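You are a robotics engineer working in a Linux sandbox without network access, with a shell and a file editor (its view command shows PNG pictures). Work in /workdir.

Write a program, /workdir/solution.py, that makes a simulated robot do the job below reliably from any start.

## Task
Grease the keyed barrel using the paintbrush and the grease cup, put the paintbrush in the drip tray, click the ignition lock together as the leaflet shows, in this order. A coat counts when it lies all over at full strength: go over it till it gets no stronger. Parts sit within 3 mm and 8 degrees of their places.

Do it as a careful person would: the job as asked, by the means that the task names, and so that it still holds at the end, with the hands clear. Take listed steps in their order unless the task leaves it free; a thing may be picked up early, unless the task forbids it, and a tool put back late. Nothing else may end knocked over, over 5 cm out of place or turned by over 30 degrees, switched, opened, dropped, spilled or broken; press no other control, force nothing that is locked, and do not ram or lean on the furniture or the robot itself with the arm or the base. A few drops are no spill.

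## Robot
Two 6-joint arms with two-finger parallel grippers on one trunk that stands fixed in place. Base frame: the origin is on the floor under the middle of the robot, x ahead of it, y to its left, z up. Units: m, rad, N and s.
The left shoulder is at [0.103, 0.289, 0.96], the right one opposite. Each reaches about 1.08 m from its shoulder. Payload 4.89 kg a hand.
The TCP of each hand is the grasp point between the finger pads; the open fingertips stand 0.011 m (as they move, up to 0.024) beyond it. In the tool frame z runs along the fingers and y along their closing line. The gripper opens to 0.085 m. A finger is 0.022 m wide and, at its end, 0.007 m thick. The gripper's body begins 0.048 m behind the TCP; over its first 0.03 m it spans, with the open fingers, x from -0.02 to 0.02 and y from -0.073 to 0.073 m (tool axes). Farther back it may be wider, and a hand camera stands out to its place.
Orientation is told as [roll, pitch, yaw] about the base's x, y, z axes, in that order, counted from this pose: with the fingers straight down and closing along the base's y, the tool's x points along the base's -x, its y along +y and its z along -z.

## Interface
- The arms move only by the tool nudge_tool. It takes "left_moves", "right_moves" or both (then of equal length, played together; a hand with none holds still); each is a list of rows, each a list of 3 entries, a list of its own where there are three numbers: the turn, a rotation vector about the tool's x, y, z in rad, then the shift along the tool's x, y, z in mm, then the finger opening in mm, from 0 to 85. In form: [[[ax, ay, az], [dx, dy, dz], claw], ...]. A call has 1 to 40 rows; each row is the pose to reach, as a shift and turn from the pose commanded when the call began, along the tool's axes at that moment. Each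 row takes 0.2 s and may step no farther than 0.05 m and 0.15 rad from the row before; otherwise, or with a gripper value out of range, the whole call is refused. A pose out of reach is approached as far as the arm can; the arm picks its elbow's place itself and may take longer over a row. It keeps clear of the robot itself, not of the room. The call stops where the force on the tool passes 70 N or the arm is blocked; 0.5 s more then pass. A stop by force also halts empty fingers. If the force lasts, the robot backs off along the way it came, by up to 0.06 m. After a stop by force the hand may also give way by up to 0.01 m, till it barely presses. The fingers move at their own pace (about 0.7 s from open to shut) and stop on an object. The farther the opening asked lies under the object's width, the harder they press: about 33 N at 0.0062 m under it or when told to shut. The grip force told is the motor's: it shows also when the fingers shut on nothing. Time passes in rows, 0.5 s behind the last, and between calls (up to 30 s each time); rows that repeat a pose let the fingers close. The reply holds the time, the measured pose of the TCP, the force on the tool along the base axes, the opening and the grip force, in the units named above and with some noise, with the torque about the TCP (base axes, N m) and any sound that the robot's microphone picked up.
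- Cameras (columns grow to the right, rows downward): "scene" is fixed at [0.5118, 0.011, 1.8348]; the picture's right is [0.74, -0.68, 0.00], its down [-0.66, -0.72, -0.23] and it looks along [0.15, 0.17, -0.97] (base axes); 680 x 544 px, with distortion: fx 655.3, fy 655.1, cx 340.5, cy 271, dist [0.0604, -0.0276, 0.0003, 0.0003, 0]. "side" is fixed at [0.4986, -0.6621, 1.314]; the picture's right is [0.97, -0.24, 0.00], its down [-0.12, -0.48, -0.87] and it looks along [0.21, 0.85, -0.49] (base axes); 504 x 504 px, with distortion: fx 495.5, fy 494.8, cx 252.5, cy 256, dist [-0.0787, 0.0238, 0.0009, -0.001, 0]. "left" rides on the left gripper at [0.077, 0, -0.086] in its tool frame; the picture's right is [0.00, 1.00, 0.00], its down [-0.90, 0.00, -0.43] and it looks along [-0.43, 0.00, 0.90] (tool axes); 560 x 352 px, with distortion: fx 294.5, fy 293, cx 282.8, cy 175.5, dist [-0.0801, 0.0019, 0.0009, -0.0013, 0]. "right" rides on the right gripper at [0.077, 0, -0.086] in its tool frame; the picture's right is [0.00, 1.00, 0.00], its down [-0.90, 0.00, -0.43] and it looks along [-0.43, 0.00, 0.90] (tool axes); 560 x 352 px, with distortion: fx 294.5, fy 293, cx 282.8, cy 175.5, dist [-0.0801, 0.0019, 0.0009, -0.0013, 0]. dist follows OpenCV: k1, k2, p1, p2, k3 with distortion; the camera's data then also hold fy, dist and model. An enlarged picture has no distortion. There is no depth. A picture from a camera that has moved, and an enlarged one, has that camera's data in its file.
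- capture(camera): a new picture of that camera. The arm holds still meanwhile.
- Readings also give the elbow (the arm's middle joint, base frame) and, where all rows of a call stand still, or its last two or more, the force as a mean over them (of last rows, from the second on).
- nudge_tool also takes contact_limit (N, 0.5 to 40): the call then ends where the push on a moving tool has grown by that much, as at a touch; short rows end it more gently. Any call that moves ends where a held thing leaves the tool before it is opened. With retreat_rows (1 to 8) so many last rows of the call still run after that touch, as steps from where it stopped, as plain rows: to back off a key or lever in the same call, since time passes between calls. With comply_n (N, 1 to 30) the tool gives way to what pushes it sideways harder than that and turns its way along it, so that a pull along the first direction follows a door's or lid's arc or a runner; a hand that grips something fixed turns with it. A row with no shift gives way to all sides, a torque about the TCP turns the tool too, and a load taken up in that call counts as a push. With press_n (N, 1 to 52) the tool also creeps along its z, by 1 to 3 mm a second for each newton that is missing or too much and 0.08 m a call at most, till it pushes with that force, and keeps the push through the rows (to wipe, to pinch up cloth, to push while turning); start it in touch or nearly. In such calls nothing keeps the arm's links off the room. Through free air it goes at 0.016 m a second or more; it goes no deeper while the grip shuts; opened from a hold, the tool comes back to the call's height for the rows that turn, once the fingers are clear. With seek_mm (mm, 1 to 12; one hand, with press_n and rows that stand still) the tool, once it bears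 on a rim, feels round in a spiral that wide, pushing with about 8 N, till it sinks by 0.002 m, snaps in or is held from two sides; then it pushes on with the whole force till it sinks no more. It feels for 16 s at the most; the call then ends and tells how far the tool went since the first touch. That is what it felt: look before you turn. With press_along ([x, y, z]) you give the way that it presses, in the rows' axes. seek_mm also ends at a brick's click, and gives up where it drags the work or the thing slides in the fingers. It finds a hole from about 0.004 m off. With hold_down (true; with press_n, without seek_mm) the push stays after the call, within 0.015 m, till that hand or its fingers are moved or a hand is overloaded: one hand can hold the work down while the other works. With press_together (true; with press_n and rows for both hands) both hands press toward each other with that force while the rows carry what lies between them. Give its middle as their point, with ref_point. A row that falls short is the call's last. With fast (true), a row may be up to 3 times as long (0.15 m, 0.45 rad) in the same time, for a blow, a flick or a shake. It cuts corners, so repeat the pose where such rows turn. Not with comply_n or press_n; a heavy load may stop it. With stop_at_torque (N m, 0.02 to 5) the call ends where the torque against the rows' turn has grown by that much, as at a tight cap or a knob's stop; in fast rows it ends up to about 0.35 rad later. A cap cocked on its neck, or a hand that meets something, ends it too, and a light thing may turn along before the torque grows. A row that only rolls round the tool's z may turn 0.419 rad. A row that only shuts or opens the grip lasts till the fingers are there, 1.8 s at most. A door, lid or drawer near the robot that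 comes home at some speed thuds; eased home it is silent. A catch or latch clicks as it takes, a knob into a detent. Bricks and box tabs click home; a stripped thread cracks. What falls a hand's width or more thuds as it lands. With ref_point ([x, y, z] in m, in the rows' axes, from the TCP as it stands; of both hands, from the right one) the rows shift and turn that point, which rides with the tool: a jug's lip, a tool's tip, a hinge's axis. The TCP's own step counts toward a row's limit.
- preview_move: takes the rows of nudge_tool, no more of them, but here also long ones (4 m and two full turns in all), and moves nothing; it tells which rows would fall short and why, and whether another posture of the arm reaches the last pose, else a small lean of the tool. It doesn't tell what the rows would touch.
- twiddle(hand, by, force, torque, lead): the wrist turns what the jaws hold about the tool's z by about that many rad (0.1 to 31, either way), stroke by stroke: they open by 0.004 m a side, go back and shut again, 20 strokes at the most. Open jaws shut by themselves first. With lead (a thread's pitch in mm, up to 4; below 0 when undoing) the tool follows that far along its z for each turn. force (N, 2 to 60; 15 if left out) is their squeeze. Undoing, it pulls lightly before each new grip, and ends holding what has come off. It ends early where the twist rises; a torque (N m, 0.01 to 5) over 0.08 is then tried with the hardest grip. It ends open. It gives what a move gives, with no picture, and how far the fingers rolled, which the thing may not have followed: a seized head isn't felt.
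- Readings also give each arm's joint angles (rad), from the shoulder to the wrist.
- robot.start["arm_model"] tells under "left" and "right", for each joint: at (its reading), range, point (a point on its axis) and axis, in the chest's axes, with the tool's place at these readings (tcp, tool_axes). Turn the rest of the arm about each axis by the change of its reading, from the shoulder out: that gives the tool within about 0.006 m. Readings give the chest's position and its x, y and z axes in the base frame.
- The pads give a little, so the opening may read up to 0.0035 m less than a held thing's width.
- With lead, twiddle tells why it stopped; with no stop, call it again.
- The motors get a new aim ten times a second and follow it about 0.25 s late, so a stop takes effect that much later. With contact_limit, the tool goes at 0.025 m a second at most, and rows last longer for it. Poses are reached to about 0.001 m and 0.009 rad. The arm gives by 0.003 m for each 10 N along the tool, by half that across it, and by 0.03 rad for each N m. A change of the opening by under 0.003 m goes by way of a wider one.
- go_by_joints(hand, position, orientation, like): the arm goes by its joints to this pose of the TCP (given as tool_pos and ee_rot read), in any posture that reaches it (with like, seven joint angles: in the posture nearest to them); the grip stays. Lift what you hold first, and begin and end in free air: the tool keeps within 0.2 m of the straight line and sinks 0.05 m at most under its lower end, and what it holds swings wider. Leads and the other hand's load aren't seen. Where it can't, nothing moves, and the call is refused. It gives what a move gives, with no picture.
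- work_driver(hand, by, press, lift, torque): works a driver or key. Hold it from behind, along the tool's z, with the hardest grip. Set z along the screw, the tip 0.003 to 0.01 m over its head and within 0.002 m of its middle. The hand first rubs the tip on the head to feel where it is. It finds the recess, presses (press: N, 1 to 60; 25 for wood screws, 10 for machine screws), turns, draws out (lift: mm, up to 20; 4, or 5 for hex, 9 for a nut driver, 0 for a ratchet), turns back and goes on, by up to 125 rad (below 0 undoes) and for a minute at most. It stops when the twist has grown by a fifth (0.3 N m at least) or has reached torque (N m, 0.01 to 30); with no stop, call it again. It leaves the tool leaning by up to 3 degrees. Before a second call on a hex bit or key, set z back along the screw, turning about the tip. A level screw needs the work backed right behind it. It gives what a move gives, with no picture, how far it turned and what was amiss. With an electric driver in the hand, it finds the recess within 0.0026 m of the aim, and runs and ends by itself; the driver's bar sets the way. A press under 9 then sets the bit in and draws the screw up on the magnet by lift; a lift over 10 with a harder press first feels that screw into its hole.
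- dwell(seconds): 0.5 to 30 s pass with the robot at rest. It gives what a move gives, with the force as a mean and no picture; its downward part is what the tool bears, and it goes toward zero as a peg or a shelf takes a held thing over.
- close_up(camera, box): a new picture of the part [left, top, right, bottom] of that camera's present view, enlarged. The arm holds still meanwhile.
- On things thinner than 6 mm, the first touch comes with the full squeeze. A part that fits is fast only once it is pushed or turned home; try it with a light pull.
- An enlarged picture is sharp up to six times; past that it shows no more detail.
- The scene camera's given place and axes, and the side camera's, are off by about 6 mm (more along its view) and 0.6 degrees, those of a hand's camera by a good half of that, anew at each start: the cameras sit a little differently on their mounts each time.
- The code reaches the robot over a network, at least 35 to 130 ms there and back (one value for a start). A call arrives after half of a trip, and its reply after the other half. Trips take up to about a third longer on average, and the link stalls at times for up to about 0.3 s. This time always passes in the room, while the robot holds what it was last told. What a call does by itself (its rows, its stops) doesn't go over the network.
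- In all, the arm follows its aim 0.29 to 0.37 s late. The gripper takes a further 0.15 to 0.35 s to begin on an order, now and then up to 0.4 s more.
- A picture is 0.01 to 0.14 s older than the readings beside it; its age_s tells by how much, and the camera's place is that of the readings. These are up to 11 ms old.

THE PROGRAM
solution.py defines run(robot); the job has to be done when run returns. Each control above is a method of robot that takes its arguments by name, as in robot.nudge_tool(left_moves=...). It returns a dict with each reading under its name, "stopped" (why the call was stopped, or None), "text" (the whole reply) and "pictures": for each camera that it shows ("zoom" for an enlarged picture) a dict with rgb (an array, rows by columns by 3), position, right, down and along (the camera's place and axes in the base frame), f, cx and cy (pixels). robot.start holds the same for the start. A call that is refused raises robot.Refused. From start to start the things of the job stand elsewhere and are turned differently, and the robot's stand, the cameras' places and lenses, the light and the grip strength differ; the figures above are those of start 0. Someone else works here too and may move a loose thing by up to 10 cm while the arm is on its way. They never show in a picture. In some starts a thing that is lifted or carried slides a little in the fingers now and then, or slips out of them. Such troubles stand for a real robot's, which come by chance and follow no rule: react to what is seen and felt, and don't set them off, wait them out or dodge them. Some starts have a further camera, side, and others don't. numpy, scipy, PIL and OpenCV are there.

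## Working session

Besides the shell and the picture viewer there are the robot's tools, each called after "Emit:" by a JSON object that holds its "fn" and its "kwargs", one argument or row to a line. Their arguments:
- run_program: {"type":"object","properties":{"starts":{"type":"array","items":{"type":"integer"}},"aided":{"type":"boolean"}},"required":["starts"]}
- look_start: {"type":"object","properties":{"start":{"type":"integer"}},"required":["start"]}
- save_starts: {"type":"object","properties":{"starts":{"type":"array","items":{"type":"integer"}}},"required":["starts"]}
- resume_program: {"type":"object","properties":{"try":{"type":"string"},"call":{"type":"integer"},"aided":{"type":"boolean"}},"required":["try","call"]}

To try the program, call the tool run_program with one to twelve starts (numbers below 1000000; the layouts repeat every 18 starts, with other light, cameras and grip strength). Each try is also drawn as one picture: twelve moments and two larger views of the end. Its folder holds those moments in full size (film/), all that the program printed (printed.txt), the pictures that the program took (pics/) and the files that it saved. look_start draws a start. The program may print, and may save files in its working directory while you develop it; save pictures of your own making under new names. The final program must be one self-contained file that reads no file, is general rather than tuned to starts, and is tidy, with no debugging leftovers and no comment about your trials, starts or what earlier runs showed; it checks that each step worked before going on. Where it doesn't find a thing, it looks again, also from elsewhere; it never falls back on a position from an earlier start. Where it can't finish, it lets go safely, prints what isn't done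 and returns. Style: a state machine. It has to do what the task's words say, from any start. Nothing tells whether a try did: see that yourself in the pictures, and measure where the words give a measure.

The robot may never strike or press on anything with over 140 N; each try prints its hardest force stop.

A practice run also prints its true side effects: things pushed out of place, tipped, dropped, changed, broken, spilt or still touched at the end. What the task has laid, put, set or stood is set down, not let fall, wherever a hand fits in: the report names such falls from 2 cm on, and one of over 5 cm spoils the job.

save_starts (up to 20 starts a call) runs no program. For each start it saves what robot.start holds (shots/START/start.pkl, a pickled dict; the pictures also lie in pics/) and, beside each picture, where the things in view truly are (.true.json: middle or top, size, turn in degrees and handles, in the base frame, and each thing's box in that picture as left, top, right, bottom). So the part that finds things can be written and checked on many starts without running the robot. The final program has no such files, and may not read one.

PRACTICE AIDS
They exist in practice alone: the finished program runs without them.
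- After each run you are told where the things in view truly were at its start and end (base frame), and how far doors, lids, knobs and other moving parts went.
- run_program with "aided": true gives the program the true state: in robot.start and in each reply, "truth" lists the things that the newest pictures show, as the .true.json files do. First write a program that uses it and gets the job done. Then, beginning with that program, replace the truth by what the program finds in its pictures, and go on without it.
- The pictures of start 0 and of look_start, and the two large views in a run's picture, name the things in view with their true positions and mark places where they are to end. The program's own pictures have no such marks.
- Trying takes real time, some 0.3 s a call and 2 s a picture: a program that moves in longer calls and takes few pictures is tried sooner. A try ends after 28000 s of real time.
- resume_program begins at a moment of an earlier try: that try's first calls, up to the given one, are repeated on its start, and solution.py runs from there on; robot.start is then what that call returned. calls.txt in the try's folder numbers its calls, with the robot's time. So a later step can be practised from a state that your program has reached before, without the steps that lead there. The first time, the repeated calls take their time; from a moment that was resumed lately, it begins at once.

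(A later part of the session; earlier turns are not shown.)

```bash
cd /workdir; cat src/60_pilot.py src/65_eyes.py
```

```text
# ---------------------------------------------------------------- moving about

class Pilot:
    """Takes the hands from place to place over the things on the bench."""

    def __init__(self, rig, bench):
        self.rig, self.bench = rig, bench

    @staticmethod
    def outline(arm):
        """Points of the hand and of what it holds, in the tool's frame."""
        load = arm.load
        hand = hand_shape(load.grip.width if load else arm.jaw).samples[::2, :3]
        return np.vstack([hand, carry(load.seat, load.thing.points)]) if load else hand

    def clearance(self, arm, poses):
        points, obstacles = self.outline(arm), self.bench.obstacles()
        return min(gaps(arm_points(arm, pose, points), obstacles).min() for pose in poses)

    def route(self, arm, goal):
        """Up, across and down to the goal, no higher than the things on the way make it."""
        points = self.outline(arm)

        def over(height, step):
            floor = self.bench.nest[2, 3] + height
            return [arm.drawn_in(shifted(pose, UP * max(0, floor - carry(pose, points)[:, 2].min())))
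                    for pose in [arm.aim] + arm.steps([goal], step, step / 320)]

        heights = range(40 if arm.load else 80, 161, 20)
        way = over(max(heights, key=lambda h: min(self.clearance(arm, over(h, 25)), FAR - 1) - h / 100), 44)
        return [way[0], *way, way[-1], goal, goal]

    def spread(self, arm, jaw):
        """Has an empty hand open so far on its next move, and lifts it first if it has no room for that."""
        cramped = gaps(carry(arm.aim, hand_shape(jaw).samples[:, :3]), self.bench.obstacles()).min() < 6
        if cramped and jaw > arm.jaw:
            arm.move(arm.drawn_in(shifted(arm.aim, 45 * UP)))
        arm.jaw = jaw

    def go(self, arm, goal, jaw=None):
        """Moves a hand to the goal, once the other one is out of the way."""
        if jaw is not None and arm.load is None:
            self.spread(arm, jaw)
        way, other = self.route(arm, goal), self.rig.other(arm)
        if min(arm.room(pose, other) for pose in way) < (0 if other.load else 25):
            self.make_way(other)
        arm.move(*way, step=49.0)

    def make_way(self, arm):
        """Takes an empty hand to its rest, and a loaded one low over the bench to its own side."""
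        if arm.load:
            here, there = carry(arm.carried, arm.load.thing.shape.middle), self.bench.at(-110, 260 * arm.outward, 110)
            swung = spin(arm.heading(there) - arm.heading(here))
            goal = frame(there + swung @ (arm.aim[:3, 3] - here), swung @ arm.aim[:3, :3])
        else:
            self.spread(arm, WIDE)
            goal = arm.rest
        if norm(arm.aim[:3, 3] - goal[:3, 3]) > 10:
            arm.move(*self.route(arm, goal), step=49.0)

# ---------------------------------------------------------------- finding things

DEPTH_BIAS = 0.8                # a calibration takes things for this much farther off than they are


class Eyes:
    """Finds the things with the scene camera and measures them with those of the hands."""

    def __init__(self, rig, bench, pilot):
        self.rig, self.bench, self.pilot = rig, bench, pilot

    def vantage(self, arm, point, yaw, lean=0.0, distance=210):
        """A hand pose for a view of the point from above; the hand leans as far as its reach needs."""
        for lean in np.arange(lean, MOST_LEAN, 4 * DEG):
            axes = hand_axes(arm.heading(point) + yaw * arm.outward, lean, bearing(point - arm.shoulder))
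            hand = arm.camera.hand_pose(point, distance, axes)
            hand = shifted(hand, UP * max(0, self.bench.nest[2, 3] + 120 - hand[2, 3]))
            if arm.reaches(hand):
                return hand
        raise Trouble("a place to look at is out of reach")

    def vantages(self, arm, point, distance, screens):
        """Two hand poses, a quarter turn apart, from which little is hidden round the point."""
        around = point + 9 * np.array([level(angle) for angle in ANY_YAW[::3]])
        pairs = [[self.vantage(arm, point, (yaw + more) * DEG, distance=distance) for more in (0, 90)]
                 for yaw in (-60, -25, -95, 10, -130, 40)]

        def merit(pair):
            seen = sum(in_sight(around, carry(hand @ arm.camera.mount, (0, 0, 0)), screens).mean() for hand in pair)
            return round(2 * seen) if self.pilot.clearance(arm, pair) > 8 else 0

        return max(pairs, key=merit)

    def peer(self, arm, hand, point, half):
        self.pilot.go(arm, hand, WIDE)
        return arm.camera.look(point, half)

    def nearer_arm(self, point):
        return min(self.rig.arms, key=lambda arm: (arm.load is not None, norm(arm.shoulder - point)))

    def find_station(self):
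        """The nest's pose, roughly, from the whole scene picture."""
        middle, extent = np.array([750, 50, BENCH_HEIGHT]), np.array([480, 680, 0])
        ground = overhead([self.rig.scene.look(middle, np.inf)], middle - extent, middle + extent, middle[2] + 8, 0.7)
        tried = [ground.search(STATION, frame(middle, spin(yaw)), 330) for yaw in np.arange(-30, 31, 1.5) * DEG]
        self.bench.nest, score = max(tried, key=lambda entry: entry[1])
        if score < 0.12:
            raise Trouble("the nest is not to be seen")

    def calibrate(self, arm):
        """Finds how the hand's camera sits on its mount, and returns the nest's pose as that hand sees it."""
        nest, views = self.bench.nest, []
        for yaw, lean in ((-65, 0), (0, 28), (65, 0)):
            point = carry(nest, (0, 0, 10))
            view = self.peer(arm, self.vantage(arm, point, yaw * DEG, lean * DEG), point, 62 if views else np.inf)
            if not views:
                nest = fit(NEST, view.search(STATION, nest, 45)[0], [view], stiffness(5, 0.003, 0.03))
                arm.camera.bench_tint = self.bench.bench_tint(view, nest)
                view = arm.camera.look(carry(nest, (0, 0, 10)), 62)
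            views.append(view)
        mount, nest, score = calibrate(views, arm.camera.mount, nest)
        if score < 0.25:
            raise Trouble(f"the {arm.side} camera does not make out the nest")
        arm.camera.mount = shifted(mount, (0, 0, -DEPTH_BIAS))
        return shifted(nest, DEPTH_BIAS * UP)

    def overview(self):
        """The work area from straight above, brought into line with the nest."""
        for arm in self.rig.arms:
            self.pilot.make_way(arm)
        nest = self.bench.nest
        tiles = [self.rig.scene.look(self.bench.at(x, y), 165) for x in (-110, 80) for y in (-190, 40, 270)]
        view = overhead(tiles, nest[:2, 3] - (260, 300), nest[:2, 3] + (260, 440), nest[2, 3] + 10, 1.5)
        seen = fit(STATION, view.search(STATION, nest, 40)[0], [view], stiffness(5, 0.0003, 0.03, 8),
                   (5, 4, 3, 2, 1.5, 1.5))
        view.pose = nest @ inverse(seen) @ view.pose
        return view

    def survey(self):
        """Sees that each loose thing is where it is believed to be, and seeks those that are not."""
        view = self.overview()
        for thing in self.bench.loose(*self.bench.fitted):
            if view.search(thing.shape, thing.pose, 3, likeness=self.bench.likeness(view, thing))[1] < thing.faintest:
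                thing.lose()
        for thing in 3 * self.bench.things:
            if thing.pose is None:
                self.seek(thing, view)
        if len(self.bench.loose()) < len(self.bench.things):
            raise Trouble("two things cannot be told apart")

    def scan(self, view, thing, tilts, count):
        if thing is self.bench.barrel:
            band = view.blue_spot(self.bench.nest[2, 3] + 18, self.bench.mask(view, thing))
            if band is not None:
                yield thing.placed(band, np.eye(3))
        yield from self.bench.scan(view, thing, tilts)[:count]

    def places(self, thing, overview):
        """Poses at which a lost thing may be: where it was, where the overview has its like, then from elsewhere."""
        if overview is None:
            yield thing.last_seen
            overview = self.overview()
        yield from self.scan(overview, thing, thing.usual, 4)
        if thing.last_seen is not None and thing in self.bench.parts:
            yield thing.last_seen
        yield from self.scan(overview, thing, thing.rare, 3)
        for y in (-170, 0, 170, 340):
            point = self.bench.at(-20, y)
            arm = self.nearer_arm(point)
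            view = self.peer(arm, self.vantage(arm, point, 0.0, distance=380), point, np.inf)
            yield from self.scan(view, thing, thing.usual + thing.rare, 2)

    def seek(self, thing, overview=None):
        """Inspects place after place till it is sure of the thing, or has tried enough to trust the likeliest."""
        best, tried = None, []
        for guess in self.places(thing, overview):
            middle = carry(guess, thing.shape.middle)
            if all(norm((middle - other)[:2]) > 12 for other in tried):
                tried.append(middle)
                seen = self.inspect(thing, guess)
                if seen.score > (best.score if best else 0.83 * thing.sure):
                    best = seen
                if best and (best.score > thing.sure or len(tried) > 5):
                    break
        if best is None:
            raise Trouble(f"the {thing.name} is not to be found")
        for other in self.bench.clashes(thing, best.pose):
            other.lose()
        thing.pose, thing.score = best.pose, best.score

    def inspect(self, thing, guess):
        """A sighting of the thing near a guessed pose, from two close views."""
        point = carry(guess, thing.shape.middle)
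        arm, screens = self.nearer_arm(point), self.bench.screens(point, thing)
        views = [self.peer(arm, hand, point, min(thing.shape.radius + 16, 130))
                 for hand in self.vantages(arm, point, 210 if thing in self.bench.parts else 300, screens)]
        return self.identify(thing, guess, views, screens, arm.camera.bench_tint)

    def identify(self, thing, guess, views, screens, bench_tint):
        """The thing's likeliest pose in the views; it scores less if it is odd, and 0 if it is something else."""
        shape, point = thing.shape, carry(guess, thing.shape.middle)
        prior = stiffness(4, thing.wobble, 0.25, min(4, 75 * thing.wobble))

        def sighting(pose):
            return Sighting(shape, pose, views, screens, 0.04 * max(0, self.bench.oddness(thing, pose) - 2.5))

        def sightings(attitudes, middle=point, radius=max(16, 0.6 * min(shape.radius, 45))):
            guesses = [thing.placed(middle, attitude) for attitude in attitudes]
            return [sighting(pose) for pose in candidates(shape, guesses, views, radius, prior, screens)]

        def on_its_side():
            attitudes, bands = thing.attitudes((LYING,), 45 * DEG, 4.5), [view.blue_spot(point[2]) for view in views]
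            if thing is self.bench.barrel and all(band is not None for band in bands):
                return sightings(attitudes, meeting(views, bands, point), 5)
            return sightings(attitudes)

        def likeliest():
            return thing.right_way_round(max(found, key=lambda seen: seen.evidence).pose, views)

        def in_doubt():
            return max(seen.score for seen in found) < thing.sure + 0.05

        if thing in self.bench.parts:
            found = sightings(thing.attitudes((UPRIGHT, 25 * DEG), 30 * DEG, 9))
            found += sightings(thing.attitudes((INVERTED,), 30 * DEG, 9))
            found += on_its_side() if in_doubt() else []
        else:
            found = [sighting(fit(shape, thing.right_way_round(guess, views), views, prior, screens=screens))]
        if thing.grips and in_doubt():
            pose = likeliest()
            found += sightings(thing.variants(pose), carry(pose, shape.middle))
        seen = sighting(polish(thing, [likeliest()], views, prior, screens).pose)
        inside = carry(seen.pose, shape.body)
        colours = np.vstack([tint(view.colours(inside))[view.sees(inside, screens)] for view in views])
        alike = len(colours) and norm((np.median(colours, axis=0) - bench_tint - thing.colour) / thing.spread) < 2.2
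        if not alike or any(other.score > seen.score for other in self.bench.clashes(thing, seen.pose)):
            seen.score = 0.0
        return seen

    def screens(self, point, *without):
        """The hands and the things that may hide something near the point."""
        hands = [(hand_shape(round(arm.opening)), arm.pose) for arm in self.rig.arms
                 if norm(arm.pose[:3, 3] - point) < 320]
        held = [(arm.load.thing.shape, arm.carried) for arm in self.rig.arms
                if arm.load and arm.load.thing not in without]
        return hands + held + self.bench.screens(point, *without)

    def refine(self, thing, views, prior, radius=5, least=0.3):
        """Fits a thing that should be about where it is believed to be; it is lost if it is not."""
        screens = self.screens(thing.middle, thing) + [(NEST, self.bench.nest)]
        slid = views[0].search(thing.shape, thing.pose, radius, screens=screens)[0]
        seen = polish(thing, [thing.pose, slid], views, prior, screens)
        if seen.score < least:
            thing.lose()
            raise Trouble(f"the {thing.name} is no longer where it was")
        thing.pose = seen.pose

    def confirm(self, arm, thing, radius=5, least=0.3):
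        """A look at a thing from the hand that is over it."""
        view = arm.camera.look(thing.middle, thing.shape.radius + radius)
        self.refine(thing, [view], stiffness(2, 0.01, 0.05, 0.3), radius, least)

    def watch(self, arm, point):
        """Brings the other hand's camera, if it is idle and has room, to where it sees the point from the side."""
        helper = self.rig.other(arm)
        for distance, side in itertools.product((270, 320, 380), (75, 60, 90, 45, 105, 30, 15)):
            towards = -side * DEG * helper.outward
            hand = helper.camera.hand_pose(point, distance, hand_axes(towards, 35 * DEG, towards))
            free = helper.load is None and helper.reaches(hand) and helper.room(hand, arm) > 25
            if free and self.pilot.clearance(helper, [hand]) > 8:
                self.pilot.go(helper, hand, WIDE)
                return

    def views(self, point, half):
        """Close views of the point from the hands that face it."""
        return [arm.camera.look(point, half) for arm in self.rig.arms if arm.camera.faces(point)]

    def weigh_up(self, arm, views, radius=5):
        """Measures how the load sits in the hand, even if it has slid and swung; tells whether it was seen."""
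        thing, guess, hand = arm.load.thing, arm.carried, arm.pose
        screens = self.screens(carry(guess, thing.shape.middle), thing)

        def seen_near(guesses, reach):
            prior = grip_stiffness(hand, guess, arm.load.grip)
            return polish(thing, [guess, *candidates(thing.shape, guesses, views, reach, prior, screens)],
                          views, prior, screens)

        if not views:
            return False
        seen = seen_near([guess], radius)
        if seen.score < 0.45:
            pads = hand @ frame(15 * UP)
            swung = [pads @ frame(R=turn([0, angle * DEG, 0])) @ inverse(pads) @ guess for angle in range(-72, 73, 4)]
            seen = max(seen, seen_near(swung, 20), key=lambda sighting: sighting.evidence)
        if seen.score > 0.3:
            arm.load.seat = inverse(hand) @ seen.pose
        return seen.score > 0.3

    def measure(self, arm, views, radius=5):
        if not self.weigh_up(arm, views, radius):
            raise Trouble(f"the {arm.load.thing.name} is not seen in the {arm.side} hand")
```

```bash
cd /workdir; cat src/70_hands.py src/75_painter.py src/80_job.py
```

```text
# ---------------------------------------------------------------- handling things

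DOWN = 3.0      # a part that is this near its place has passed every rim


class Hands:
    """Picks things up, sets them down and fits the parts of the lock."""

    def __init__(self, rig, bench, pilot, eyes, planner):
        self.rig, self.bench, self.pilot, self.eyes, self.planner = rig, bench, pilot, eyes, planner

    def grip(self, thing, plan):
        arm, width, hold = plan.arm, plan.grip.width, inverse(thing.pose) @ plan.grasp
        self.pilot.go(arm, shifted(plan.grasp, HOVER * way_out(plan.grasp)), width + PLAY)
        self.eyes.confirm(arm, thing, 0.3 * thing.shape.radius, 0.75 * thing.sure)
        grasp = thing.pose @ hold
        if norm(grasp[:3, 3] - plan.grasp[:3, 3]) > 9:
            raise Trouble(f"the {thing.name} has moved")
        arm.move(shifted(grasp, HOVER * way_out(grasp)))
        arm.feel(grasp, 4, step=4.0)
        if norm(arm.pose[:3, 3] - grasp[:3, 3]) < 3:
            arm.settle(grasp)
            arm.set_jaw(0)
        if not -3.5 < arm.opening - width < 1.5:
            self.withdraw(arm, width)
            thing.lose()
            raise Trouble(f"the {arm.side} hand did not get hold of the {thing.name}")
        missed = carry(inverse(arm.pose), grasp[:3, 3]) * (1, 0, 1)
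        arm.load, arm.clicked, thing.pose = Load(thing, shifted(inverse(hold), missed), plan.grip), False, None

    def pick(self, thing, plan):
        self.grip(thing, plan)
        self.rise(plan.arm)

    @staticmethod
    def rise(arm):
        arm.move(shifted(arm.aim, HOVER * way_out(arm.aim)), step=14.0)

    def withdraw(self, arm, width):
        arm.set_jaw(width + PLAY)
        self.rise(arm)

    def let_go(self, arm):
        thing, grip = arm.load.thing, arm.load.grip
        thing.pose, thing.clicked, arm.load = arm.carried, thing.snaps and arm.clicked, None
        self.withdraw(arm, grip.width)

    def hover(self, arm, goal):
        """Brings the load to just over its goal."""
        obstacles, points = self.bench.obstacles(), arm.load.thing.points
        lift = next((h for h in range(8, 70, 2) if gaps(carry(goal, points) + h * UP, obstacles).min() > 7.5), 70)
        hand = goal @ inverse(arm.load.seat)
        self.pilot.go(arm, shifted(hand, (lift + 12) * UP))
        if arm.feel(shifted(hand, lift * UP), 3, step=4.0):
            arm.move(shifted(arm.aim, 8 * UP))
        return lift

    def line_up(self, arm, goal, lift):
        """Puts the load straight over its goal, and returns the hand's pose at the goal."""
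        hand = goal @ inverse(arm.load.seat)
        arm.move(shifted(hand, lift * UP), step=10.0)
        arm.settle(shifted(hand, lift * UP))
        return hand

    def put(self, arm, goal):
        """Sets the load down at the goal."""
        thing = arm.load.thing
        lift = self.hover(arm, goal)
        if thing in self.bench.parts:
            point = carry(arm.carried, thing.shape.middle)
            self.eyes.watch(arm, point)
            self.eyes.weigh_up(arm, self.eyes.views(point, thing.shape.radius + 10))
        hand = self.line_up(arm, goal, lift)
        arm.feel(shifted(hand, -10 * UP), 1.5, step=1.0)
        self.let_go(arm)
        if thing in self.bench.parts:
            thing.lose()
            self.eyes.seek(thing)
        else:
            thing.pose = self.bench.rested(thing, goal, UP)

    def free(self, thing, planner):
        """The planner's way to take the thing; first it is stood up, or rid of its neighbours, if need be."""
        for _ in range(5):
            plan = None if self.bench.under_brush(thing) else planner(thing)
            if plan:
                return plan
            moved, plan = self.planner.clearing(thing, planner)
            if plan is None:
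                break
            self.pick(moved, plan)
            self.put(plan.arm, plan.goal)
        raise Trouble(f"the {thing.name} cannot be taken where it lies")

    def take(self, thing, planner):
        plan = self.free(thing, planner)
        self.pick(thing, plan)
        return plan

    def empty(self):
        """Sets down what the hands hold: the brush on its rest, a part on a free place unless it has clicked home."""
        for arm in self.rig.arms:
            arm.send([arm.aim] * 3)
            arm.ease()
        arm = self.rig.holder_of(self.bench.brush)
        if arm:
            self.put(arm, self.planner.goal_for(arm, self.planner.rest_goals(), self.planner.tray_goals()))
        for arm in self.rig.arms:
            if arm.load and arm.load.thing.snaps and arm.clicked:
                self.let_go(arm)
            elif arm.load:
                self.put(arm, self.planner.goal_for(arm, self.planner.standing_goals(arm.load.thing)))

    def lower(self, arm):
        """Lets go of the load on whatever lies under it."""
        if arm.load:
            arm.feel(shifted(arm.aim, (self.bench.nest[2, 3] - arm.aim[2, 3]) * UP), 3, step=4.0)
            self.let_go(arm)

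    def aim_at_mate(self, arm, goal):
        """Measures the held part and the one that is to guide it; returns the goal set onto that."""
        part = arm.load.thing
        point = carry(arm.carried, (0, 0, 0))
        views = self.eyes.views(point, 40)
        self.eyes.measure(arm, views)
        if part.mate is None:
            nest = fit(NEST, self.bench.nest, views, stiffness(1, 0.001, 0.003, 0.3), FINE, self.eyes.screens(point))
            return nest @ inverse(self.bench.nest) @ goal
        mate = self.bench.parts[part.mate]
        self.eyes.refine(mate, views, stiffness(1, 0.01, 0.03, 0.3), radius=0, least=0.18)
        return frame(np.r_[mate.pose[:2, 3], goal[2, 3]], spin(self.bench.twist(mate)) @ goal[:3, :3])

    def push_home(self, arm, goal, hand):
        """Lowers the held part into its place, pressing as far as need be; tells whether it got there."""
        part = arm.load.thing
        arm.feel(shifted(hand, -3 * UP), 3)
        for force, options in ((20 if part.snaps else 8, {}), (26 if part.snaps else 8, {"seek_mm": 3})):
            if arm.clicked or not part.snaps and arm.carried[2, 3] - goal[2, 3] < DOWN:
                return True
            arm.press(-UP, force, rows=8, **options)
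            arm.ease()
            if not arm.clicked:
                self.eyes.measure(arm, self.eyes.views(carry(arm.carried, part.shape.middle), 40))
                if arm.carried[2, 3] - goal[2, 3] < DOWN:
                    return True
        return arm.clicked

    def insert(self, arm, goal):
        part = arm.load.thing
        lift = self.hover(arm, goal)
        self.eyes.watch(arm, carry(arm.carried, (0, 0, 0)))
        for _ in range(3):
            goal = self.aim_at_mate(arm, goal)
            if self.push_home(arm, goal, self.line_up(arm, goal, lift - 4)):
                break
            arm.move(shifted(arm.aim, (goal[2, 3] + lift - arm.carried[2, 3]) * UP), step=5.0)
        else:
            raise Trouble(f"the {part.name} does not go into its place")
        self.let_go(arm)
        part.pose = goal
        self.eyes.refine(part, self.eyes.views(part.middle, 40), stiffness(2, 0.05, 0.08, 2))

    def thumb(self, part):
        """Presses on the top of a part that stands in its place but has not clicked."""
        arm = self.eyes.nearer_arm(part.middle)
        top = carry(part.pose, part.shape.high[2] * UP)
        hand = frame(top + tip_length(part.thumbs) * UP, hand_axes(arm.heading(top)))
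        self.pilot.go(arm, shifted(hand, 12 * UP), part.thumbs)
        arm.clicked = False
        arm.feel(shifted(hand, -4 * UP), 3)
        arm.press(-UP, 32, rows=8)
        arm.ease()
        part.clicked = arm.clicked
        self.rise(arm)
        part.lose()
        self.eyes.seek(part)

# ---------------------------------------------------------------- greasing

BARREL_RADIUS = 6.5
GREASE_LEVEL = 38.0
WAFERS = 22.5 * DEG         # the two rows of wafers lie this far round from the flats of the key
STROKE_HEIGHTS = (9.5, 9.5, 9.5, 12, 14.5, 17, 19.5, 22, 24, 26, 26, 26)
STROKE = DEG * np.array([-27, -27, -13, 8, 28, 42, 42])
STEEP = 72 * DEG
COATED, NO_STRONGER = 0.25, 0.06


class Painter:
    """The left hand rolls the barrel to and fro while the right one holds the loaded brush against it."""

    def __init__(self, rig, bench, pilot, eyes):
        self.holder, self.worker = rig.left, rig.right
        self.bench, self.pilot, self.eyes = bench, pilot, eyes
        self.spot = None        # where the brush meets the barrel's axis
        self.rounds = []        # the strength of the coat after each round

    @property
    def heading(self):
        return self.holder.heading(self.spot) + 52 * DEG

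    def barrel_hand(self, side, roll=0.0, height=18.0):
        """The holder's pose that has this side's row of wafers, at this height, towards the brush."""
        barrel = frame(self.spot - height * UP, spin(self.heading + side * np.pi / 2 - WAFERS + roll))
        return barrel @ inverse(self.holder.load.seat)

    def brush_hand(self, tip, heading, steep=0.0):
        """The worker's pose that has the brush's tip at this point."""
        seat, axes = self.worker.load.seat, hand_axes(heading)
        axes = swing(axes @ seat[:3, 2], math.sin(steep) * UP - math.cos(steep) * level(heading)) @ axes
        return frame(tip - axes @ seat[:3, 3], axes)

    def before(self, gap):
        return self.brush_hand(self.spot - (BARREL_RADIUS + gap) * level(self.heading), self.heading)

    def lookout(self):
        """The worker's pose from which its camera sees the barrel past the brush."""
        axes = self.before(0)[:3, :3]
        return frame(self.spot - axes @ (-100, 90, 130), axes)

    def choose_spot(self):
        """Low over free ground, where both hands can reach and have room."""
        grounds = self.bench.free_spots(self.bench.barrel, 8) + [self.bench.at(-80, 20)]
        for self.spot in (ground + height * UP for height in (62, 100) for ground in grounds):
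            stands = [(self.holder, self.barrel_hand(side, roll, max(STROKE_HEIGHTS)))
                      for side in (1, -1) for roll in STROKE]
            stands += [(self.worker, pose) for pose in (self.before(0), self.before(60), self.lookout())]
            if all(arm.reaches(pose) and self.pilot.clearance(arm, [pose]) > 8 for arm, pose in stands):
                return
        raise Trouble("there is no room to grease the barrel")

    def dip(self):
        cup, worker = self.bench.cup, self.worker
        heading = worker.heading(cup.middle) + 120 * DEG
        self.pilot.go(worker, self.brush_hand(carry(cup.pose, (0, 0, 85)) + 105 * level(heading), heading, STEEP))
        self.eyes.confirm(worker, cup, 15)
        surface = self.brush_hand(carry(cup.pose, (0, 0, GREASE_LEVEL)), heading, STEEP)
        self.pilot.go(worker, shifted(surface, 32 * UP))
        touched = worker.feel(shifted(surface, 8 * UP), 2, step=4.0) or worker.feel(shifted(surface, -12 * UP), 1.5, 1.0)
        depth = surface[2, 3] - worker.pose[2, 3]
        worker.move(shifted(worker.aim, (32 + depth) * UP), step=10.0)
        if not touched or depth < -10:
            raise Trouble("the brush did not reach the grease")
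        self.pilot.go(worker, self.before(60))

    def check_hold(self, views):
        self.eyes.measure(self.holder, views)
        if angle_between(self.holder.load.seat[:3, 2], -UP) > 10 * DEG:
            raise Trouble("the barrel has swung in the fingers")

    def brush_on(self, side):
        holder, worker = self.holder, self.worker
        self.pilot.go(holder, self.barrel_hand(side))
        worker.move(self.before(15), self.before(15))
        views = self.eyes.views(self.spot - 20 * level(self.heading), 45)
        self.eyes.measure(worker, views, 8)
        self.check_hold(views)
        holder.move(self.barrel_hand(side, STROKE[0], STROKE_HEIGHTS[0]))
        worker.move(self.before(4))
        worker.settle(self.before(4))
        worker.press(level(self.heading), 1, rows=10, hold_down=True)
        advance = (worker.pose - self.before(0))[:3, 3] @ level(self.heading)
        if advance < 6:
            holder.play([self.barrel_hand(side, roll, height) for count, height in enumerate(STROKE_HEIGHTS)
                         for roll in STROKE[::(-1) ** count][2:]], fast=True)
        worker.aim = worker.pose
        worker.move(self.before(60))
        if advance >= 6:
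            raise Trouble("the brush missed the barrel")

    def strength(self, side):
        """How much more amber than the bare metal the coat is, piece by piece over one row of wafers."""
        holder, worker = self.holder, self.worker
        self.pilot.go(worker, self.lookout())
        facing = wrap(bearing(self.spot - carry(worker.pose, worker.camera.mount[:3, 3])) - self.heading)
        self.pilot.go(holder, self.barrel_hand(side, facing))
        self.check_hold(self.eyes.views(self.spot + 8 * UP, 36))
        view = worker.camera.look(self.spot, 18)

        def amber(angle, half):
            across, along = np.meshgrid(np.linspace(-half, half, 16), np.linspace(7.6, 26.2, 90))
            points = np.dstack([np.full_like(along, BARREL_RADIUS + 0.2), across, along]) @ spin(angle).T
            rgb = view.colours(carry(holder.carried, points)).reshape(6, 15, 2, 8, 3).mean(axis=(1, 3))
            return (rgb[..., 0] - rgb[..., 2]) / (rgb.mean(axis=-1) + 1)

        row = side * np.pi / 2 + WAFERS
        return amber(row, 2.8) - np.median(amber(row - 58 * DEG, 1.0))

    def finished(self):
        """Whether the coat is all over and the last round has made it no stronger; a long job ends on its mean."""
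        if len(self.rounds) < 2:
            return False
        before, after = np.sort(self.rounds[-2:], axis=1)
        if len(self.rounds) < 6:
            return after.min() > COATED and np.max(after - before) < NO_STRONGER
        return np.median(after[0]) > COATED and np.mean(after - before) < NO_STRONGER / 3

    def coat(self):
        """One round: fresh grease, both rows of wafers, and a look at each."""
        sides = (1, -1)[::(-1) ** len(self.rounds)]
        self.choose_spot()
        self.pilot.go(self.holder, self.barrel_hand(sides[0]))
        self.dip()
        for side in sides:
            self.brush_on(side)
        self.rounds.append([self.strength(side) for side in sides[::-1]])
        if len(self.rounds) > 8:
            raise Trouble("the coat does not come to full strength")


# ---------------------------------------------------------------- the job

class State(Enum):
    ORIENT = auto()
    SURVEY = auto()
    TAKE_BARREL = auto()
    TAKE_BRUSH = auto()
    GREASE = auto()
    STOW_BRUSH = auto()
    STAND_BARREL = auto()
    FIT_PART = auto()
    RECOVER = auto()
    GIVE_UP = auto()
    DONE = auto()


class Job:
    """The state machine: each state is a method that returns the next state."""
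    MOST_TROUBLES = 25

    def __init__(self, robot):
        self.rig, self.bench = Rig(robot), Bench()
        self.pilot, self.planner = Pilot(self.rig, self.bench), Planner(self.rig, self.bench)
        self.eyes = Eyes(self.rig, self.bench, self.pilot)
        self.hands = Hands(self.rig, self.bench, self.pilot, self.eyes, self.planner)
        self.painter = Painter(self.rig, self.bench, self.pilot, self.eyes)
        self.oriented, self.greased, self.troubles = False, False, 0

    def run(self):
        state = State.ORIENT
        while state is not State.DONE:
            print(f"{self.rig.readings['time']:5.0f} s  {state.name}")
            try:
                state = getattr(self, state.name.lower())()
            except Exception as trouble:
                print("trouble:", trouble)
                self.troubles += 1
                state = State.RECOVER if self.troubles <= self.MOST_TROUBLES else State.GIVE_UP
        print("not done: " + "; ".join(self.undone()) if self.undone() else "the job is done")

    def undone(self):
        steps = [("greasing the barrel", self.greased), ("the brush in the drip tray", self.bench.brush_in_tray())]
        steps += [(f"fitting the {part.name}", self.bench.holds(part)) for part in self.bench.parts]
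        return [step for step, done in steps if not done]

    def orient(self):
        for arm in self.rig.arms:
            arm.move(arm.rest)
        self.eyes.find_station()
        seen = []
        for arm in self.rig.arms:
            self.bench.nest = self.eyes.calibrate(arm)
            seen.append(self.bench.nest)
        self.bench.nest = nudged(seen[0], difference(seen[1], seen[0]) / 2)
        self.oriented = True
        return State.SURVEY

    def survey(self):
        self.eyes.survey()
        self.bench.fitted = list(itertools.takewhile(lambda p: p.clicked or self.bench.seated(p), self.bench.fitted))
        if not self.greased:
            return State.TAKE_BARREL
        if not self.bench.brush_in_tray():
            return State.TAKE_BRUSH
        return State.DONE if self.bench.fitted == self.bench.parts else State.FIT_PART

    def take_barrel(self):
        self.hands.free(self.bench.brush, self.planner.to_paint)
        self.hands.take(self.bench.barrel, self.planner.to_hold)
        return State.TAKE_BRUSH

    def take_brush(self):
        self.hands.take(self.bench.brush, self.planner.to_tray if self.greased else self.planner.to_paint)
        return State.STOW_BRUSH if self.greased else State.GREASE

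    def grease(self):
        self.painter.coat()
        self.greased = self.painter.finished()
        return State.STOW_BRUSH if self.greased else State.GREASE

    def stow_brush(self):
        arm = self.rig.holder_of(self.bench.brush)
        goal = self.planner.goal_for(arm, self.planner.tray_goals())
        self.pilot.go(arm, shifted(goal @ inverse(arm.load.seat), 60 * UP))
        self.eyes.confirm(arm, self.bench.tray, 12)
        self.hands.put(arm, self.planner.goal_for(arm, self.planner.tray_goals()))
        return State.STAND_BARREL

    def stand_barrel(self):
        arm = self.rig.holder_of(self.bench.barrel)
        if arm:
            self.hands.put(arm, self.planner.goal_for(arm, self.planner.standing_goals(self.bench.barrel)))
        return State.SURVEY

    def fit_part(self):
        part = self.bench.parts[len(self.bench.fitted)]
        if not part.clicked and not self.bench.seated(part, 3.0 if part.snaps else 1.8):
            plan = self.hands.take(part, self.planner.to_seat)
            self.hands.insert(plan.arm, plan.goal)
        if part.snaps and not part.clicked and self.bench.seated(part, 3.0):
            self.hands.thumb(part)
        if not part.clicked and not self.bench.seated(part, 0.8 if part.snaps else 1.8):
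            raise Trouble(f"the {part.name} does not sit right")
        self.bench.fitted.append(part)
        return State.SURVEY

    def recover(self):
        if not self.oriented:
            return State.ORIENT
        self.hands.empty()
        return State.SURVEY

    def give_up(self):
        if self.oriented:
            with suppress(Exception):
                self.hands.empty()
            for arm, step in itertools.product(self.rig.arms, (self.hands.lower, self.pilot.make_way)):
                with suppress(Exception):
                    step(arm)
        return State.DONE


def run(robot):
    Job(robot).run()
```

```bash
cd /workdir; cat src/45_rig.py src/50_bench.py tools/dev.py tools/build.sh
```

```text
class Camera:
    """A fixed camera or a hand's camera, used through enlarged pictures."""

    def __init__(self, rig, name, arm=None):
        self.rig, self.name, self.arm = rig, name, arm
        self.lens = rig.robot.start["pictures"][name]
        self.mount = inverse(self.carrier) @ camera_pose(self.lens)
        self.bench_tint = None

    @property
    def carrier(self):
        return self.arm.pose if self.arm else np.eye(4)

    def hand_pose(self, point, distance, axes):
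        """The hand pose with these axes that has the point straight ahead of the camera."""
        return frame(point - axes @ carry(self.mount, [0, 0, distance]), axes)

    def faces(self, point):
        """Whether the point is close in front of the camera."""
        local = carry(inverse(self.carrier @ self.mount), point)
        return norm(local) < 450 and angle_between(local, UP) < 36 * DEG

    def look(self, point, half):
        """A view of what lies within half of the point."""
        local = carry(inverse(self.carrier @ self.mount), point)
        flat = local[:2] / max(local[2], 1.0)
        k1, k2 = self.lens.get("dist", (0, 0))[:2]
        r2 = min(flat @ flat, 1.2)
        middle = [self.lens["cx"], self.lens["cy"]] + self.lens["f"] * flat * (1 + k1 * r2 + k2 * r2 ** 2)
        size = np.array(self.lens["rgb"].shape[1::-1])
        extent = np.clip(half * self.lens["f"] / max(local[2], 1.0) / size[1], 1 / 12, 1 / 2) * size
        middle = np.clip(middle, extent, size - extent)
        box = [int(round(v)) for v in np.r_[middle - extent, middle + extent]]
        picture = self.rig.call("close_up", camera=self.name, box=box)["pictures"]["zoom"]
        return View(picture, self.carrier @ self.mount, norm(local))


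class Rig:
    """The robot with its newest readings, its arms and its cameras."""

    def __init__(self, robot):
        self.robot, self.readings = robot, dict(robot.start)
        self.left, self.right = Arm(self, "left"), Arm(self, "right")
        self.arms = (self.left, self.right)
        for arm in self.arms:
            arm.camera = Camera(self, arm.side, arm)
        self.scene = Camera(self, "scene")

    def other(self, arm):
        return self.left if arm is self.right else self.right

    def holder_of(self, thing):
        return next((arm for arm in self.arms if arm.load and arm.load.thing is thing), None)

    def call(self, name, **arguments):
        try:
            reply = getattr(self.robot, name)(**arguments)
        except self.robot.Refused as refusal:
            raise Trouble(f"{name} was refused: {refusal}") from refusal
        self.readings.update(reply)
        return reply

    def check_loads(self):
        for arm in self.arms:
            if arm.load and arm.opening < 0.5 * arm.load.grip.width:
                thing = arm.load.thing
                fall = carry(arm.carried, thing.shape.middle)[2] - BENCH_HEIGHT - 20
                thing.last_seen, arm.load = shifted(arm.carried, -fall * UP), None
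                raise Trouble(f"the {thing.name} slipped out of the {arm.side} hand")


# ---------------------------------------------------------------- the bench

WORK_AREA = np.array([[-215.0, -255.0], [195.0, 420.0]])
FAR = 12.0


def gaps(points, obstacles, far=FAR):
    """The least distance, up to far, from the points to each obstacle."""
    found, columns = [], np.vstack([np.transpose(points), np.ones(len(points))])
    for shape, pose in obstacles:
        local = inverse(pose)[:3] @ columns
        near = local[:, (np.abs(local - shape.middle[:, None]) < (shape.high - shape.middle + far)[:, None]).all(axis=0)]
        found.append(min(far, shape.distance(near.T).min()) if near.size else far)
    return np.array(found or [far])


def tilt_of(pose):
    return angle_between(pose[:3, 2], UP)


class Bench:
    """What is known about the bench and the things on it."""

    def __init__(self):
        self.nest = None
        self.parts = lock_parts()
        self.barrel = self.parts[-1]
        self.cup, self.tray, self.brush = grease_kit()
        self.things = [self.cup, self.tray, self.brush, *self.parts]
        self.fitted = []

    def at(self, x, y, z=0.0):
        return carry(self.nest, (x, y, z))

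    def grid(self, low, high, pitch):
        return np.array([self.at(x, y) for x in np.arange(low[0], high[0], pitch)
                         for y in np.arange(low[1], high[1], pitch)])

    def fixtures(self):
        return [(shape, self.nest) for shape in (TABLE, *FIXTURES)]

    def loose(self, *without):
        return [thing for thing in self.things if thing.pose is not None and thing not in without]

    def obstacles(self, *without):
        keep_out = [(BACKDROP, self.nest @ BACKDROP_AT), (NEXT_STATION, self.nest)]
        return self.fixtures() + keep_out + [(thing.shape, thing.pose) for thing in self.loose(*without)]

    def screens(self, point, *without):
        """What stands near enough to the point to hide something there."""
        return [(thing.shape, thing.pose) for thing in self.loose(self.tray, *without)
                if norm(thing.middle - point) < thing.shape.radius + 45]

    def rested(self, thing, pose, way):
        """The pose moved along the upward way till the thing just lies on what is under it."""
        supports = self.fixtures() + [(t.shape, t.pose) for t in (self.tray,) if t.pose is not None and t is not thing]
        pose = shifted(pose, 24 * way / way[2])
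        for _ in range(8):
            pose = shifted(pose, -way * gaps(carry(pose, thing.points), supports).min())
        return pose

    def oddness(self, thing, pose):
        """How far the thing would sink into something at this pose, or float over everything."""
        others = [(other.shape, other.pose) for other in self.loose(thing, *self.clashes(thing, pose))]
        return abs(gaps(carry(pose, thing.points), self.fixtures() + others).min())

    def clashes(self, thing, pose):
        """The other things that are believed to be just where the thing would be at this pose."""
        middle = carry(pose, thing.shape.middle)
        return [other for other in self.loose(thing, self.tray, *self.fitted) if norm(other.middle - middle) < 12
                or thing.shape.distance(carry(inverse(pose), [other.middle]))[0] < 0]

    def bench_tint(self, view, nest):
        bare = carry(nest, [(x, y, 0) for x in (-98, -92, -86) for y in range(-200, 400, 4)])
        return np.median(tint(view.colours(bare[view.shows(bare)])), axis=0)

    def mask(self, view, thing):
        """How far each pixel counts in a search for the thing: not beyond the work area, and little on other things."""
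        (x0, y0), (x1, y1) = WORK_AREA
        areas = [([self.at(x0, y0), self.at(x1, y0), self.at(x1, y1), self.at(x0, y1)], 1.0),
                 ([self.at(85, 300), self.at(x1, 300), self.at(x1, y1), self.at(85, y1)], 0.3)]
        areas += [(carry(other.pose, other.points), 0.3) for other in self.loose(thing, self.tray)]
        mask = np.zeros(view.rgb.shape[:2], np.float32)
        for points, value in areas:
            cv2.fillConvexPoly(mask, cv2.convexHull(view.project(points).astype(np.int32)), value)
        return mask

    def likeness(self, view, thing):
        """How like the thing's colour each pixel is."""
        tints = tint(cv2.GaussianBlur(view.rgb, (0, 0), 1)) - self.bench_tint(view, self.nest)
        off = (tints - thing.colour) / thing.spread
        return (self.mask(view, thing) / (1 + np.sum(off ** 2, axis=2) ** 2)).astype(np.float32)

    def scan(self, view, thing, tilts):
        """Where the thing may be in a view of the whole work area, the likeliest first."""
        shape, likeness, tried = thing.shape, self.likeness(view, thing), []
        size = np.ptp(WORK_AREA, axis=0)
        cell = size / ((3, 4) if shape.high[2] < 60 and shape.radius < 100 else (1, 1))
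        for attitude in thing.attitudes(tilts, 90 * DEG, 7 if shape.radius > 100 else 10):
            lift = 4 - ((shape.body - shape.middle) @ attitude[2]).min()
            for x, y in itertools.product(*(np.arange(*span) for span in zip(WORK_AREA[0] + cell / 2, WORK_AREA[1], cell))):
                guess = thing.placed(self.at(x, y, lift), attitude)
                tried.append(view.search(shape, guess, max(cell) / 2, 2.0, likeness))
        spots = []
        for pose, _ in sorted(tried, key=lambda entry: -entry[1]):
            near = sum(norm(carry(pose, shape.middle) - carry(spot, shape.middle)) < 20 for spot in spots)
            if near < 2 and len(spots) < 10:
                spots.append(pose)
        found = []
        for pose in spots:
            pose = self.rested(thing, pose, unit(view.eye - carry(pose, shape.middle)))
            prior = stiffness(4, 0.2 if thing in self.parts else 0.003, 0.2, height=1)
            pose = fit(shape, pose, [view], prior, shape.pitch * np.array([3, 2.3, 1.5, 1]))
            found.append(view.search(shape, pose, 0, likeness=likeness))
        return [pose for pose, score in sorted(found, key=lambda entry: -entry[1]) if score > 0.04]

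    def free_spots(self, thing, count=2):
        """Flat places, well apart, where the thing can stand clear of the others and of the nest."""
        places = [(other, other.last_seen if other.pose is None else other.pose) for other in self.things]
        others = np.vstack([carry(pose, other.points[::4]) for other, pose in places
                            if other is not thing and pose is not None])

        def merit(point):
            room = min(np.linalg.norm((others - point)[:, :2], axis=1).min(), norm(point - self.at(0, 0)) - 35)
            return min(room, 85) - 0.08 * norm(point - self.at(-50, 120))

        chosen = []
        rim = np.array([min(thing.shape.radius + 4, 34) * level(angle) for angle in ANY_YAW[::3]] + [np.zeros(3)])
        for point in sorted(self.grid((-155, 40), (70, 330), 15), key=merit, reverse=True):
            if len(chosen) < count and all(norm(point - other) > 55 for other in chosen):
                heights = [10 - gaps([place + 10 * UP], self.fixtures()).min() for place in point + rim]
                if np.ptp(heights) < 0.5:
                    chosen.append(point + heights[0] * UP)
        return chosen

    def twist(self, part):
        """By how much a part is turned from the way that the leaflet shows."""
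        yaw = bearing(self.nest[:3, :3].T @ part.pose[:3, 0])
        return (yaw + part.period / 2) % part.period - part.period / 2 if part.period else 0.0

    def seated(self, part, depth=1.8):
        """Whether a part is in its place, turned rightly, and down to within this depth."""
        if part.pose is None:
            return False
        off = part.pose[:3, 3] - self.at(0, 0, part.seat)
        upright = tilt_of(part.pose) < 6 * DEG and abs(self.twist(part)) < 7 * DEG
        return upright and norm(off[:2]) < 2.6 and -2 < off[2] < depth

    def under_brush(self, part):
        if self.brush.pose is None or part is self.brush:
            return False
        risen = np.vstack([carry(part.pose, part.points) + height * UP for height in range(8, 50, 8)])
        return gaps(risen, [(BRUSH, self.brush.pose)]).min() < 0

    def holds(self, part):
        return part in self.fitted and self.seated(part)

    def brush_in_tray(self):
        if self.brush.pose is None or self.tray.pose is None:
            return False
        local = carry(inverse(self.tray.pose) @ self.brush.pose, [(0, 0, 0), (0, 0, BRUSH.high[2])])
        return bool(np.all(np.abs(local) < (27, 148, 14)))


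# ======== dev layer
import re,time as _t,traceback,pickle,builtins
np.set_printoptions(precision=1,suppress=True,linewidth=200)
class D: truth={}; handled={}; rec=[]; job=None; n=0; t0=_t.process_time(); f=open('log.txt','w'); brief=[]
def now(): return f"{D.job.rig.readings['time']:6.1f} #{D.n:<4d}" if D.job else ''
def log(*a): builtins.print(now(),*a,file=D.f,flush=True)
def print(*a):
    log(*a); t=' '.join(map(str,a))
    if t.startswith('trouble'):
        if not isinstance(a[1],Trouble): log(traceback.format_exc()); t='EXC '+repr(a[1])
        D.brief.append(now()+t[:90])
    elif 'done' in t: D.brief.append(now()+t)
_call=Rig.call
def call(s,name,**kw):
    r=_call(s,name,**kw); D.n+=1
    for t in r.get('truth') or []:
        o=D.truth.get(t['name']); D.truth[t['name']]=t; k=lambda t:1000*np.array(t.get('centre') or t['top'])
        if o and norm((k(o)-k(t))[:2])>3 and not any(a.load and a.load.thing.name==t['name'] for a in s.arms) and D.n-D.handled.get(t['name'],-99)>8: log('    MOVED',t['name'],k(o),k(t),o.get('yaw'),t.get('yaw'),t.get('tilt'))
    D.handled.update({a.load.thing.name:D.n for a in s.arms if a.load})
    extra=[l for l in r['text'].split('\n') if l and not re.match(r'(left_|right_|chest|time|truth|picture|left joints|right joints)',l)]
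    if name!='close_up' and (r['stopped'] or extra): log('    ~',[e[:110] for e in extra])
    return r
Rig.call=call
def rel(p): return p-D.job.bench.nest[:3,3]
def pd(T): return f"{rel(T[:3,3])} t{tilt_of(T)/DEG:.0f} y{bearing(T[:3,0])/DEG:.0f}"
def err(th,T):
    t=D.truth.get(th.name)
    if not t or 'centre' not in t: return ''
    return f"| err{carry(T,th.shape.middle)-1000*np.array(t['centre'])} Tt{t.get('tilt')} Ty{t.get('yaw')}"
def snap(tag,views,items,**more):
    D.rec.append(dict(n=D.n,tag=tag,pose=items[0][1],truth=dict(D.truth),nest=D.job.bench.nest,arms=[(a.pose,a.opening) for a in D.job.rig.arms],known={t.name:t.pose for t in D.job.bench.things},**more,
        views=[dict(jpg=cv2.imencode('.jpg',v.rgb.astype(np.uint8),[1,95])[1],pose=v.pose,f=v.f,cx=v.centre[0],cy=v.centre[1],distance=v.distance) for v in views]))
    ims=[]
    for v in views:
        im=cv2.resize(v.rgb.astype(np.uint8),None,fx=1.25,fy=1.25,interpolation=cv2.INTER_CUBIC)
        for (sh,T,sc),col in zip(items,((255,0,0),(0,255,0),(0,255,255))):
            for u in (v.project(v.edges(sh,T,sc)[0])+.5)*1.25-.5: cv2.circle(im,(int(u[0]*8),int(u[1]*8)),7,col,-1,cv2.LINE_AA,3)
        ims.append(cv2.resize(im,(700,438)))
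    cv2.imwrite(f'v{D.n:04d}_{tag}.jpg',np.hstack(ims)[...,::-1],[1,80])
def hook(cls,name,after=None,before=None):
    f=getattr(cls,name); static=isinstance(cls.__dict__[name],staticmethod)
    def g(*a,**k):
        if before: before(*a,**k)
        r=f(*a,**k)
        if after: after(r,*a,**k)
        return r
    setattr(cls,name,staticmethod(g) if static else g)
_S=Sighting.__init__
def S(s,shape,pose,views,screens,doubt=0.0): _S(s,shape,pose,views,screens,doubt); s.a=(shape,views,screens)
Sighting.__init__=S
_polish=polish
def polish(*a): D.seen=_polish(*a); D.seens=(getattr(D,'seens',[])+[D.seen])[-2:]; return D.seen
def a_inspect(r,s,th,g): log('  inspect',th.name,pd(r.pose),f's{r.score:.2f} raw{D.seen.score:.2f} guess{rel(carry(g,th.shape.middle))}',err(th,r.pose)); snap('ins_'+th.name[-4:].strip(),r.a[1],[(th.shape,r.pose,r.a[2])],guess=g)
hook(Eyes,'inspect',a_inspect)
_refine=Eyes.refine
def refine(s,th,views,*a,**k):
    p=th.pose
    try: _refine(s,th,views,*a,**k)
    finally:
        b=D.seen; d=difference(b.pose,p)
        log('  refine',th.name,pd(b.pose),f's{b.score:.2f} d{d[:3]}{d[3:]/DEG}',err(th,b.pose)); snap('ref_'+th.name[-4:].strip(),views,[(th.shape,b.pose,b.a[2])],guess=p)
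Eyes.refine=refine
_weigh=Eyes.weigh_up
def weigh(s,arm,views,*a,**k):
    p=arm.load.seat; th=arm.load.thing; g=arm.carried
    if not views: log('  weigh: no views'); return False
    try: return _weigh(s,arm,views,*a,**k)
    finally:
        b=min(D.seens,key=lambda x:np.abs(x.pose-arm.carried).sum()); d=difference(inverse(arm.pose)@b.pose,p)
        log('  weigh',th.name,pd(b.pose),f's{b.score:.2f} v{len(views)} tool d{d[:3]}{d[3:]/DEG}',err(th,b.pose)); snap('wei_'+th.name[-4:].strip(),views,[(th.shape,b.pose,b.a[2])],guess=g,side=arm.side)
Eyes.weigh_up=weigh
hook(Eyes,'calibrate',lambda r,s,arm:log('  cal',arm.side,r[:3,3],f'{bearing(r[:3,0])/DEG:.2f}',(r[:3,3]-1000*np.array(D.truth['paintbrush']['centre'])-[124.95,76.9,-25]) if 'paintbrush' in D.truth else ''))
def b_grip(s,th,p):
    h=inverse(th.pose)@p.grasp; log('  grip',th.name,p.arm.side,f'c{p.cost:.1f} w{p.grip.width} a{angle_between(h[:3,2],-UP)/DEG:.0f} z{carry(h,[0,0,tip_length(p.grip.width)])[2]:.0f} lean{angle_between(p.grasp[:3,2],-UP)/DEG:.0f} goal',pd(p.goal))
hook(Hands,'grip',lambda r,s,th,p:log(f'  gripped w={p.arm.opening:.1f} f={float(p.arm.reading("gripper_force")):.0f}'),b_grip)
def foot(arm): return f"{pd(arm.carried) if arm.load else rel(arm.pose[:3,3])} F{arm.reading('ft_force')}"
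hook(Arm,'feel',lambda r,arm,goal,*a,**k:log('   feel',arm.side,'touched' if r else 'free',foot(arm),'left',goal[:3,3]-arm.pose[:3,3]) if r or arm.load else None)
hook(Arm,'press',lambda r,arm,way,f,*a,**k:log('   press',f,k,foot(arm)))
hook(Hands,'line_up',lambda r,s,arm,goal,lift:log('   lined up',pd(arm.carried),'goal',pd(goal)))
_search=View.search
def search(s,shape,pose,radius,*a,**k):
    r=_search(s,shape,pose,radius,*a,**k)
    if radius==3 and 'likeness' in k: D.scores.append(round(r[1],2))
    return r
View.search=search
D.scores=[]
def a_survey(r,s):
    if D.scores: log('  scores',D.scores)
    D.scores=[]
hook(Eyes,'survey',a_survey)
def a_over(v,s):
    cv2.imwrite(f'v{D.n:04d}_over.jpg',v.rgb.astype(np.uint8)[...,::-1],[1,92]); D.rec.append(dict(n=D.n,tag='over',truth=dict(D.truth),nest=s.bench.nest,known={t.name:t.pose for t in s.bench.things},views=[dict(jpg=cv2.imencode('.jpg',v.rgb.astype(np.uint8),[1,95])[1],pose=v.pose,f=v.f,cx=v.centre[0],cy=v.centre[1],distance=v.distance)]))
hook(Eyes,'overview',a_over)
_look=Camera.look
def look(s,*a): D.view=_look(s,*a); return D.view
Camera.look=look
def a_strength(r,s,side): log('  strength',side,np.round(100*r).astype(int).T.tolist()); snap(f'coat{side}',[D.view],[(Shape([Block((6.6,6.7),(-2.8,2.8),(7.6,26.2),0.01,axis=0)]),s.holder.carried@frame(R=spin(side*np.pi/2+WAFERS)),())],barrel=s.holder.carried)
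hook(Painter,'strength',a_strength)
hook(Arm,'ease',lambda r,arm:log('   eased',foot(arm)))
hook(Hands,'withdraw',None,lambda s,arm,w:log('   let go',arm.side,f'w={arm.opening:.1f}'))
hook(Painter,'choose_spot',lambda r,s:log('  spot',rel(s.spot)))
hook(Pilot,'make_way',None,lambda s,arm:log('   make way',arm.side) if arm.load else None)
def run(robot):
    D.truth={t['name']:t for t in robot.start.get('truth') or []}
    job=D.job=Job(robot); job.MOST_TROUBLES=globals().get('TROUBLES',8)
    try:
        if 'setup' in globals(): setup(job)
        job.run()
    except Exception: log(traceback.format_exc()); D.brief.append('CRASH')
    pickle.dump(D.rec,open('rec.pkl','wb'))
    builtins.print('\n'.join(D.brief),f'cpu {_t.process_time()-D.t0:.0f}s calls {D.n}')
#!/bin/bash
cd /workdir; cat src/*.py "$@" > solution.py; python3 -m pyflakes solution.py 2>/dev/null; python3 -c "compile(open('solution.py').read(),'s','exec')"
```

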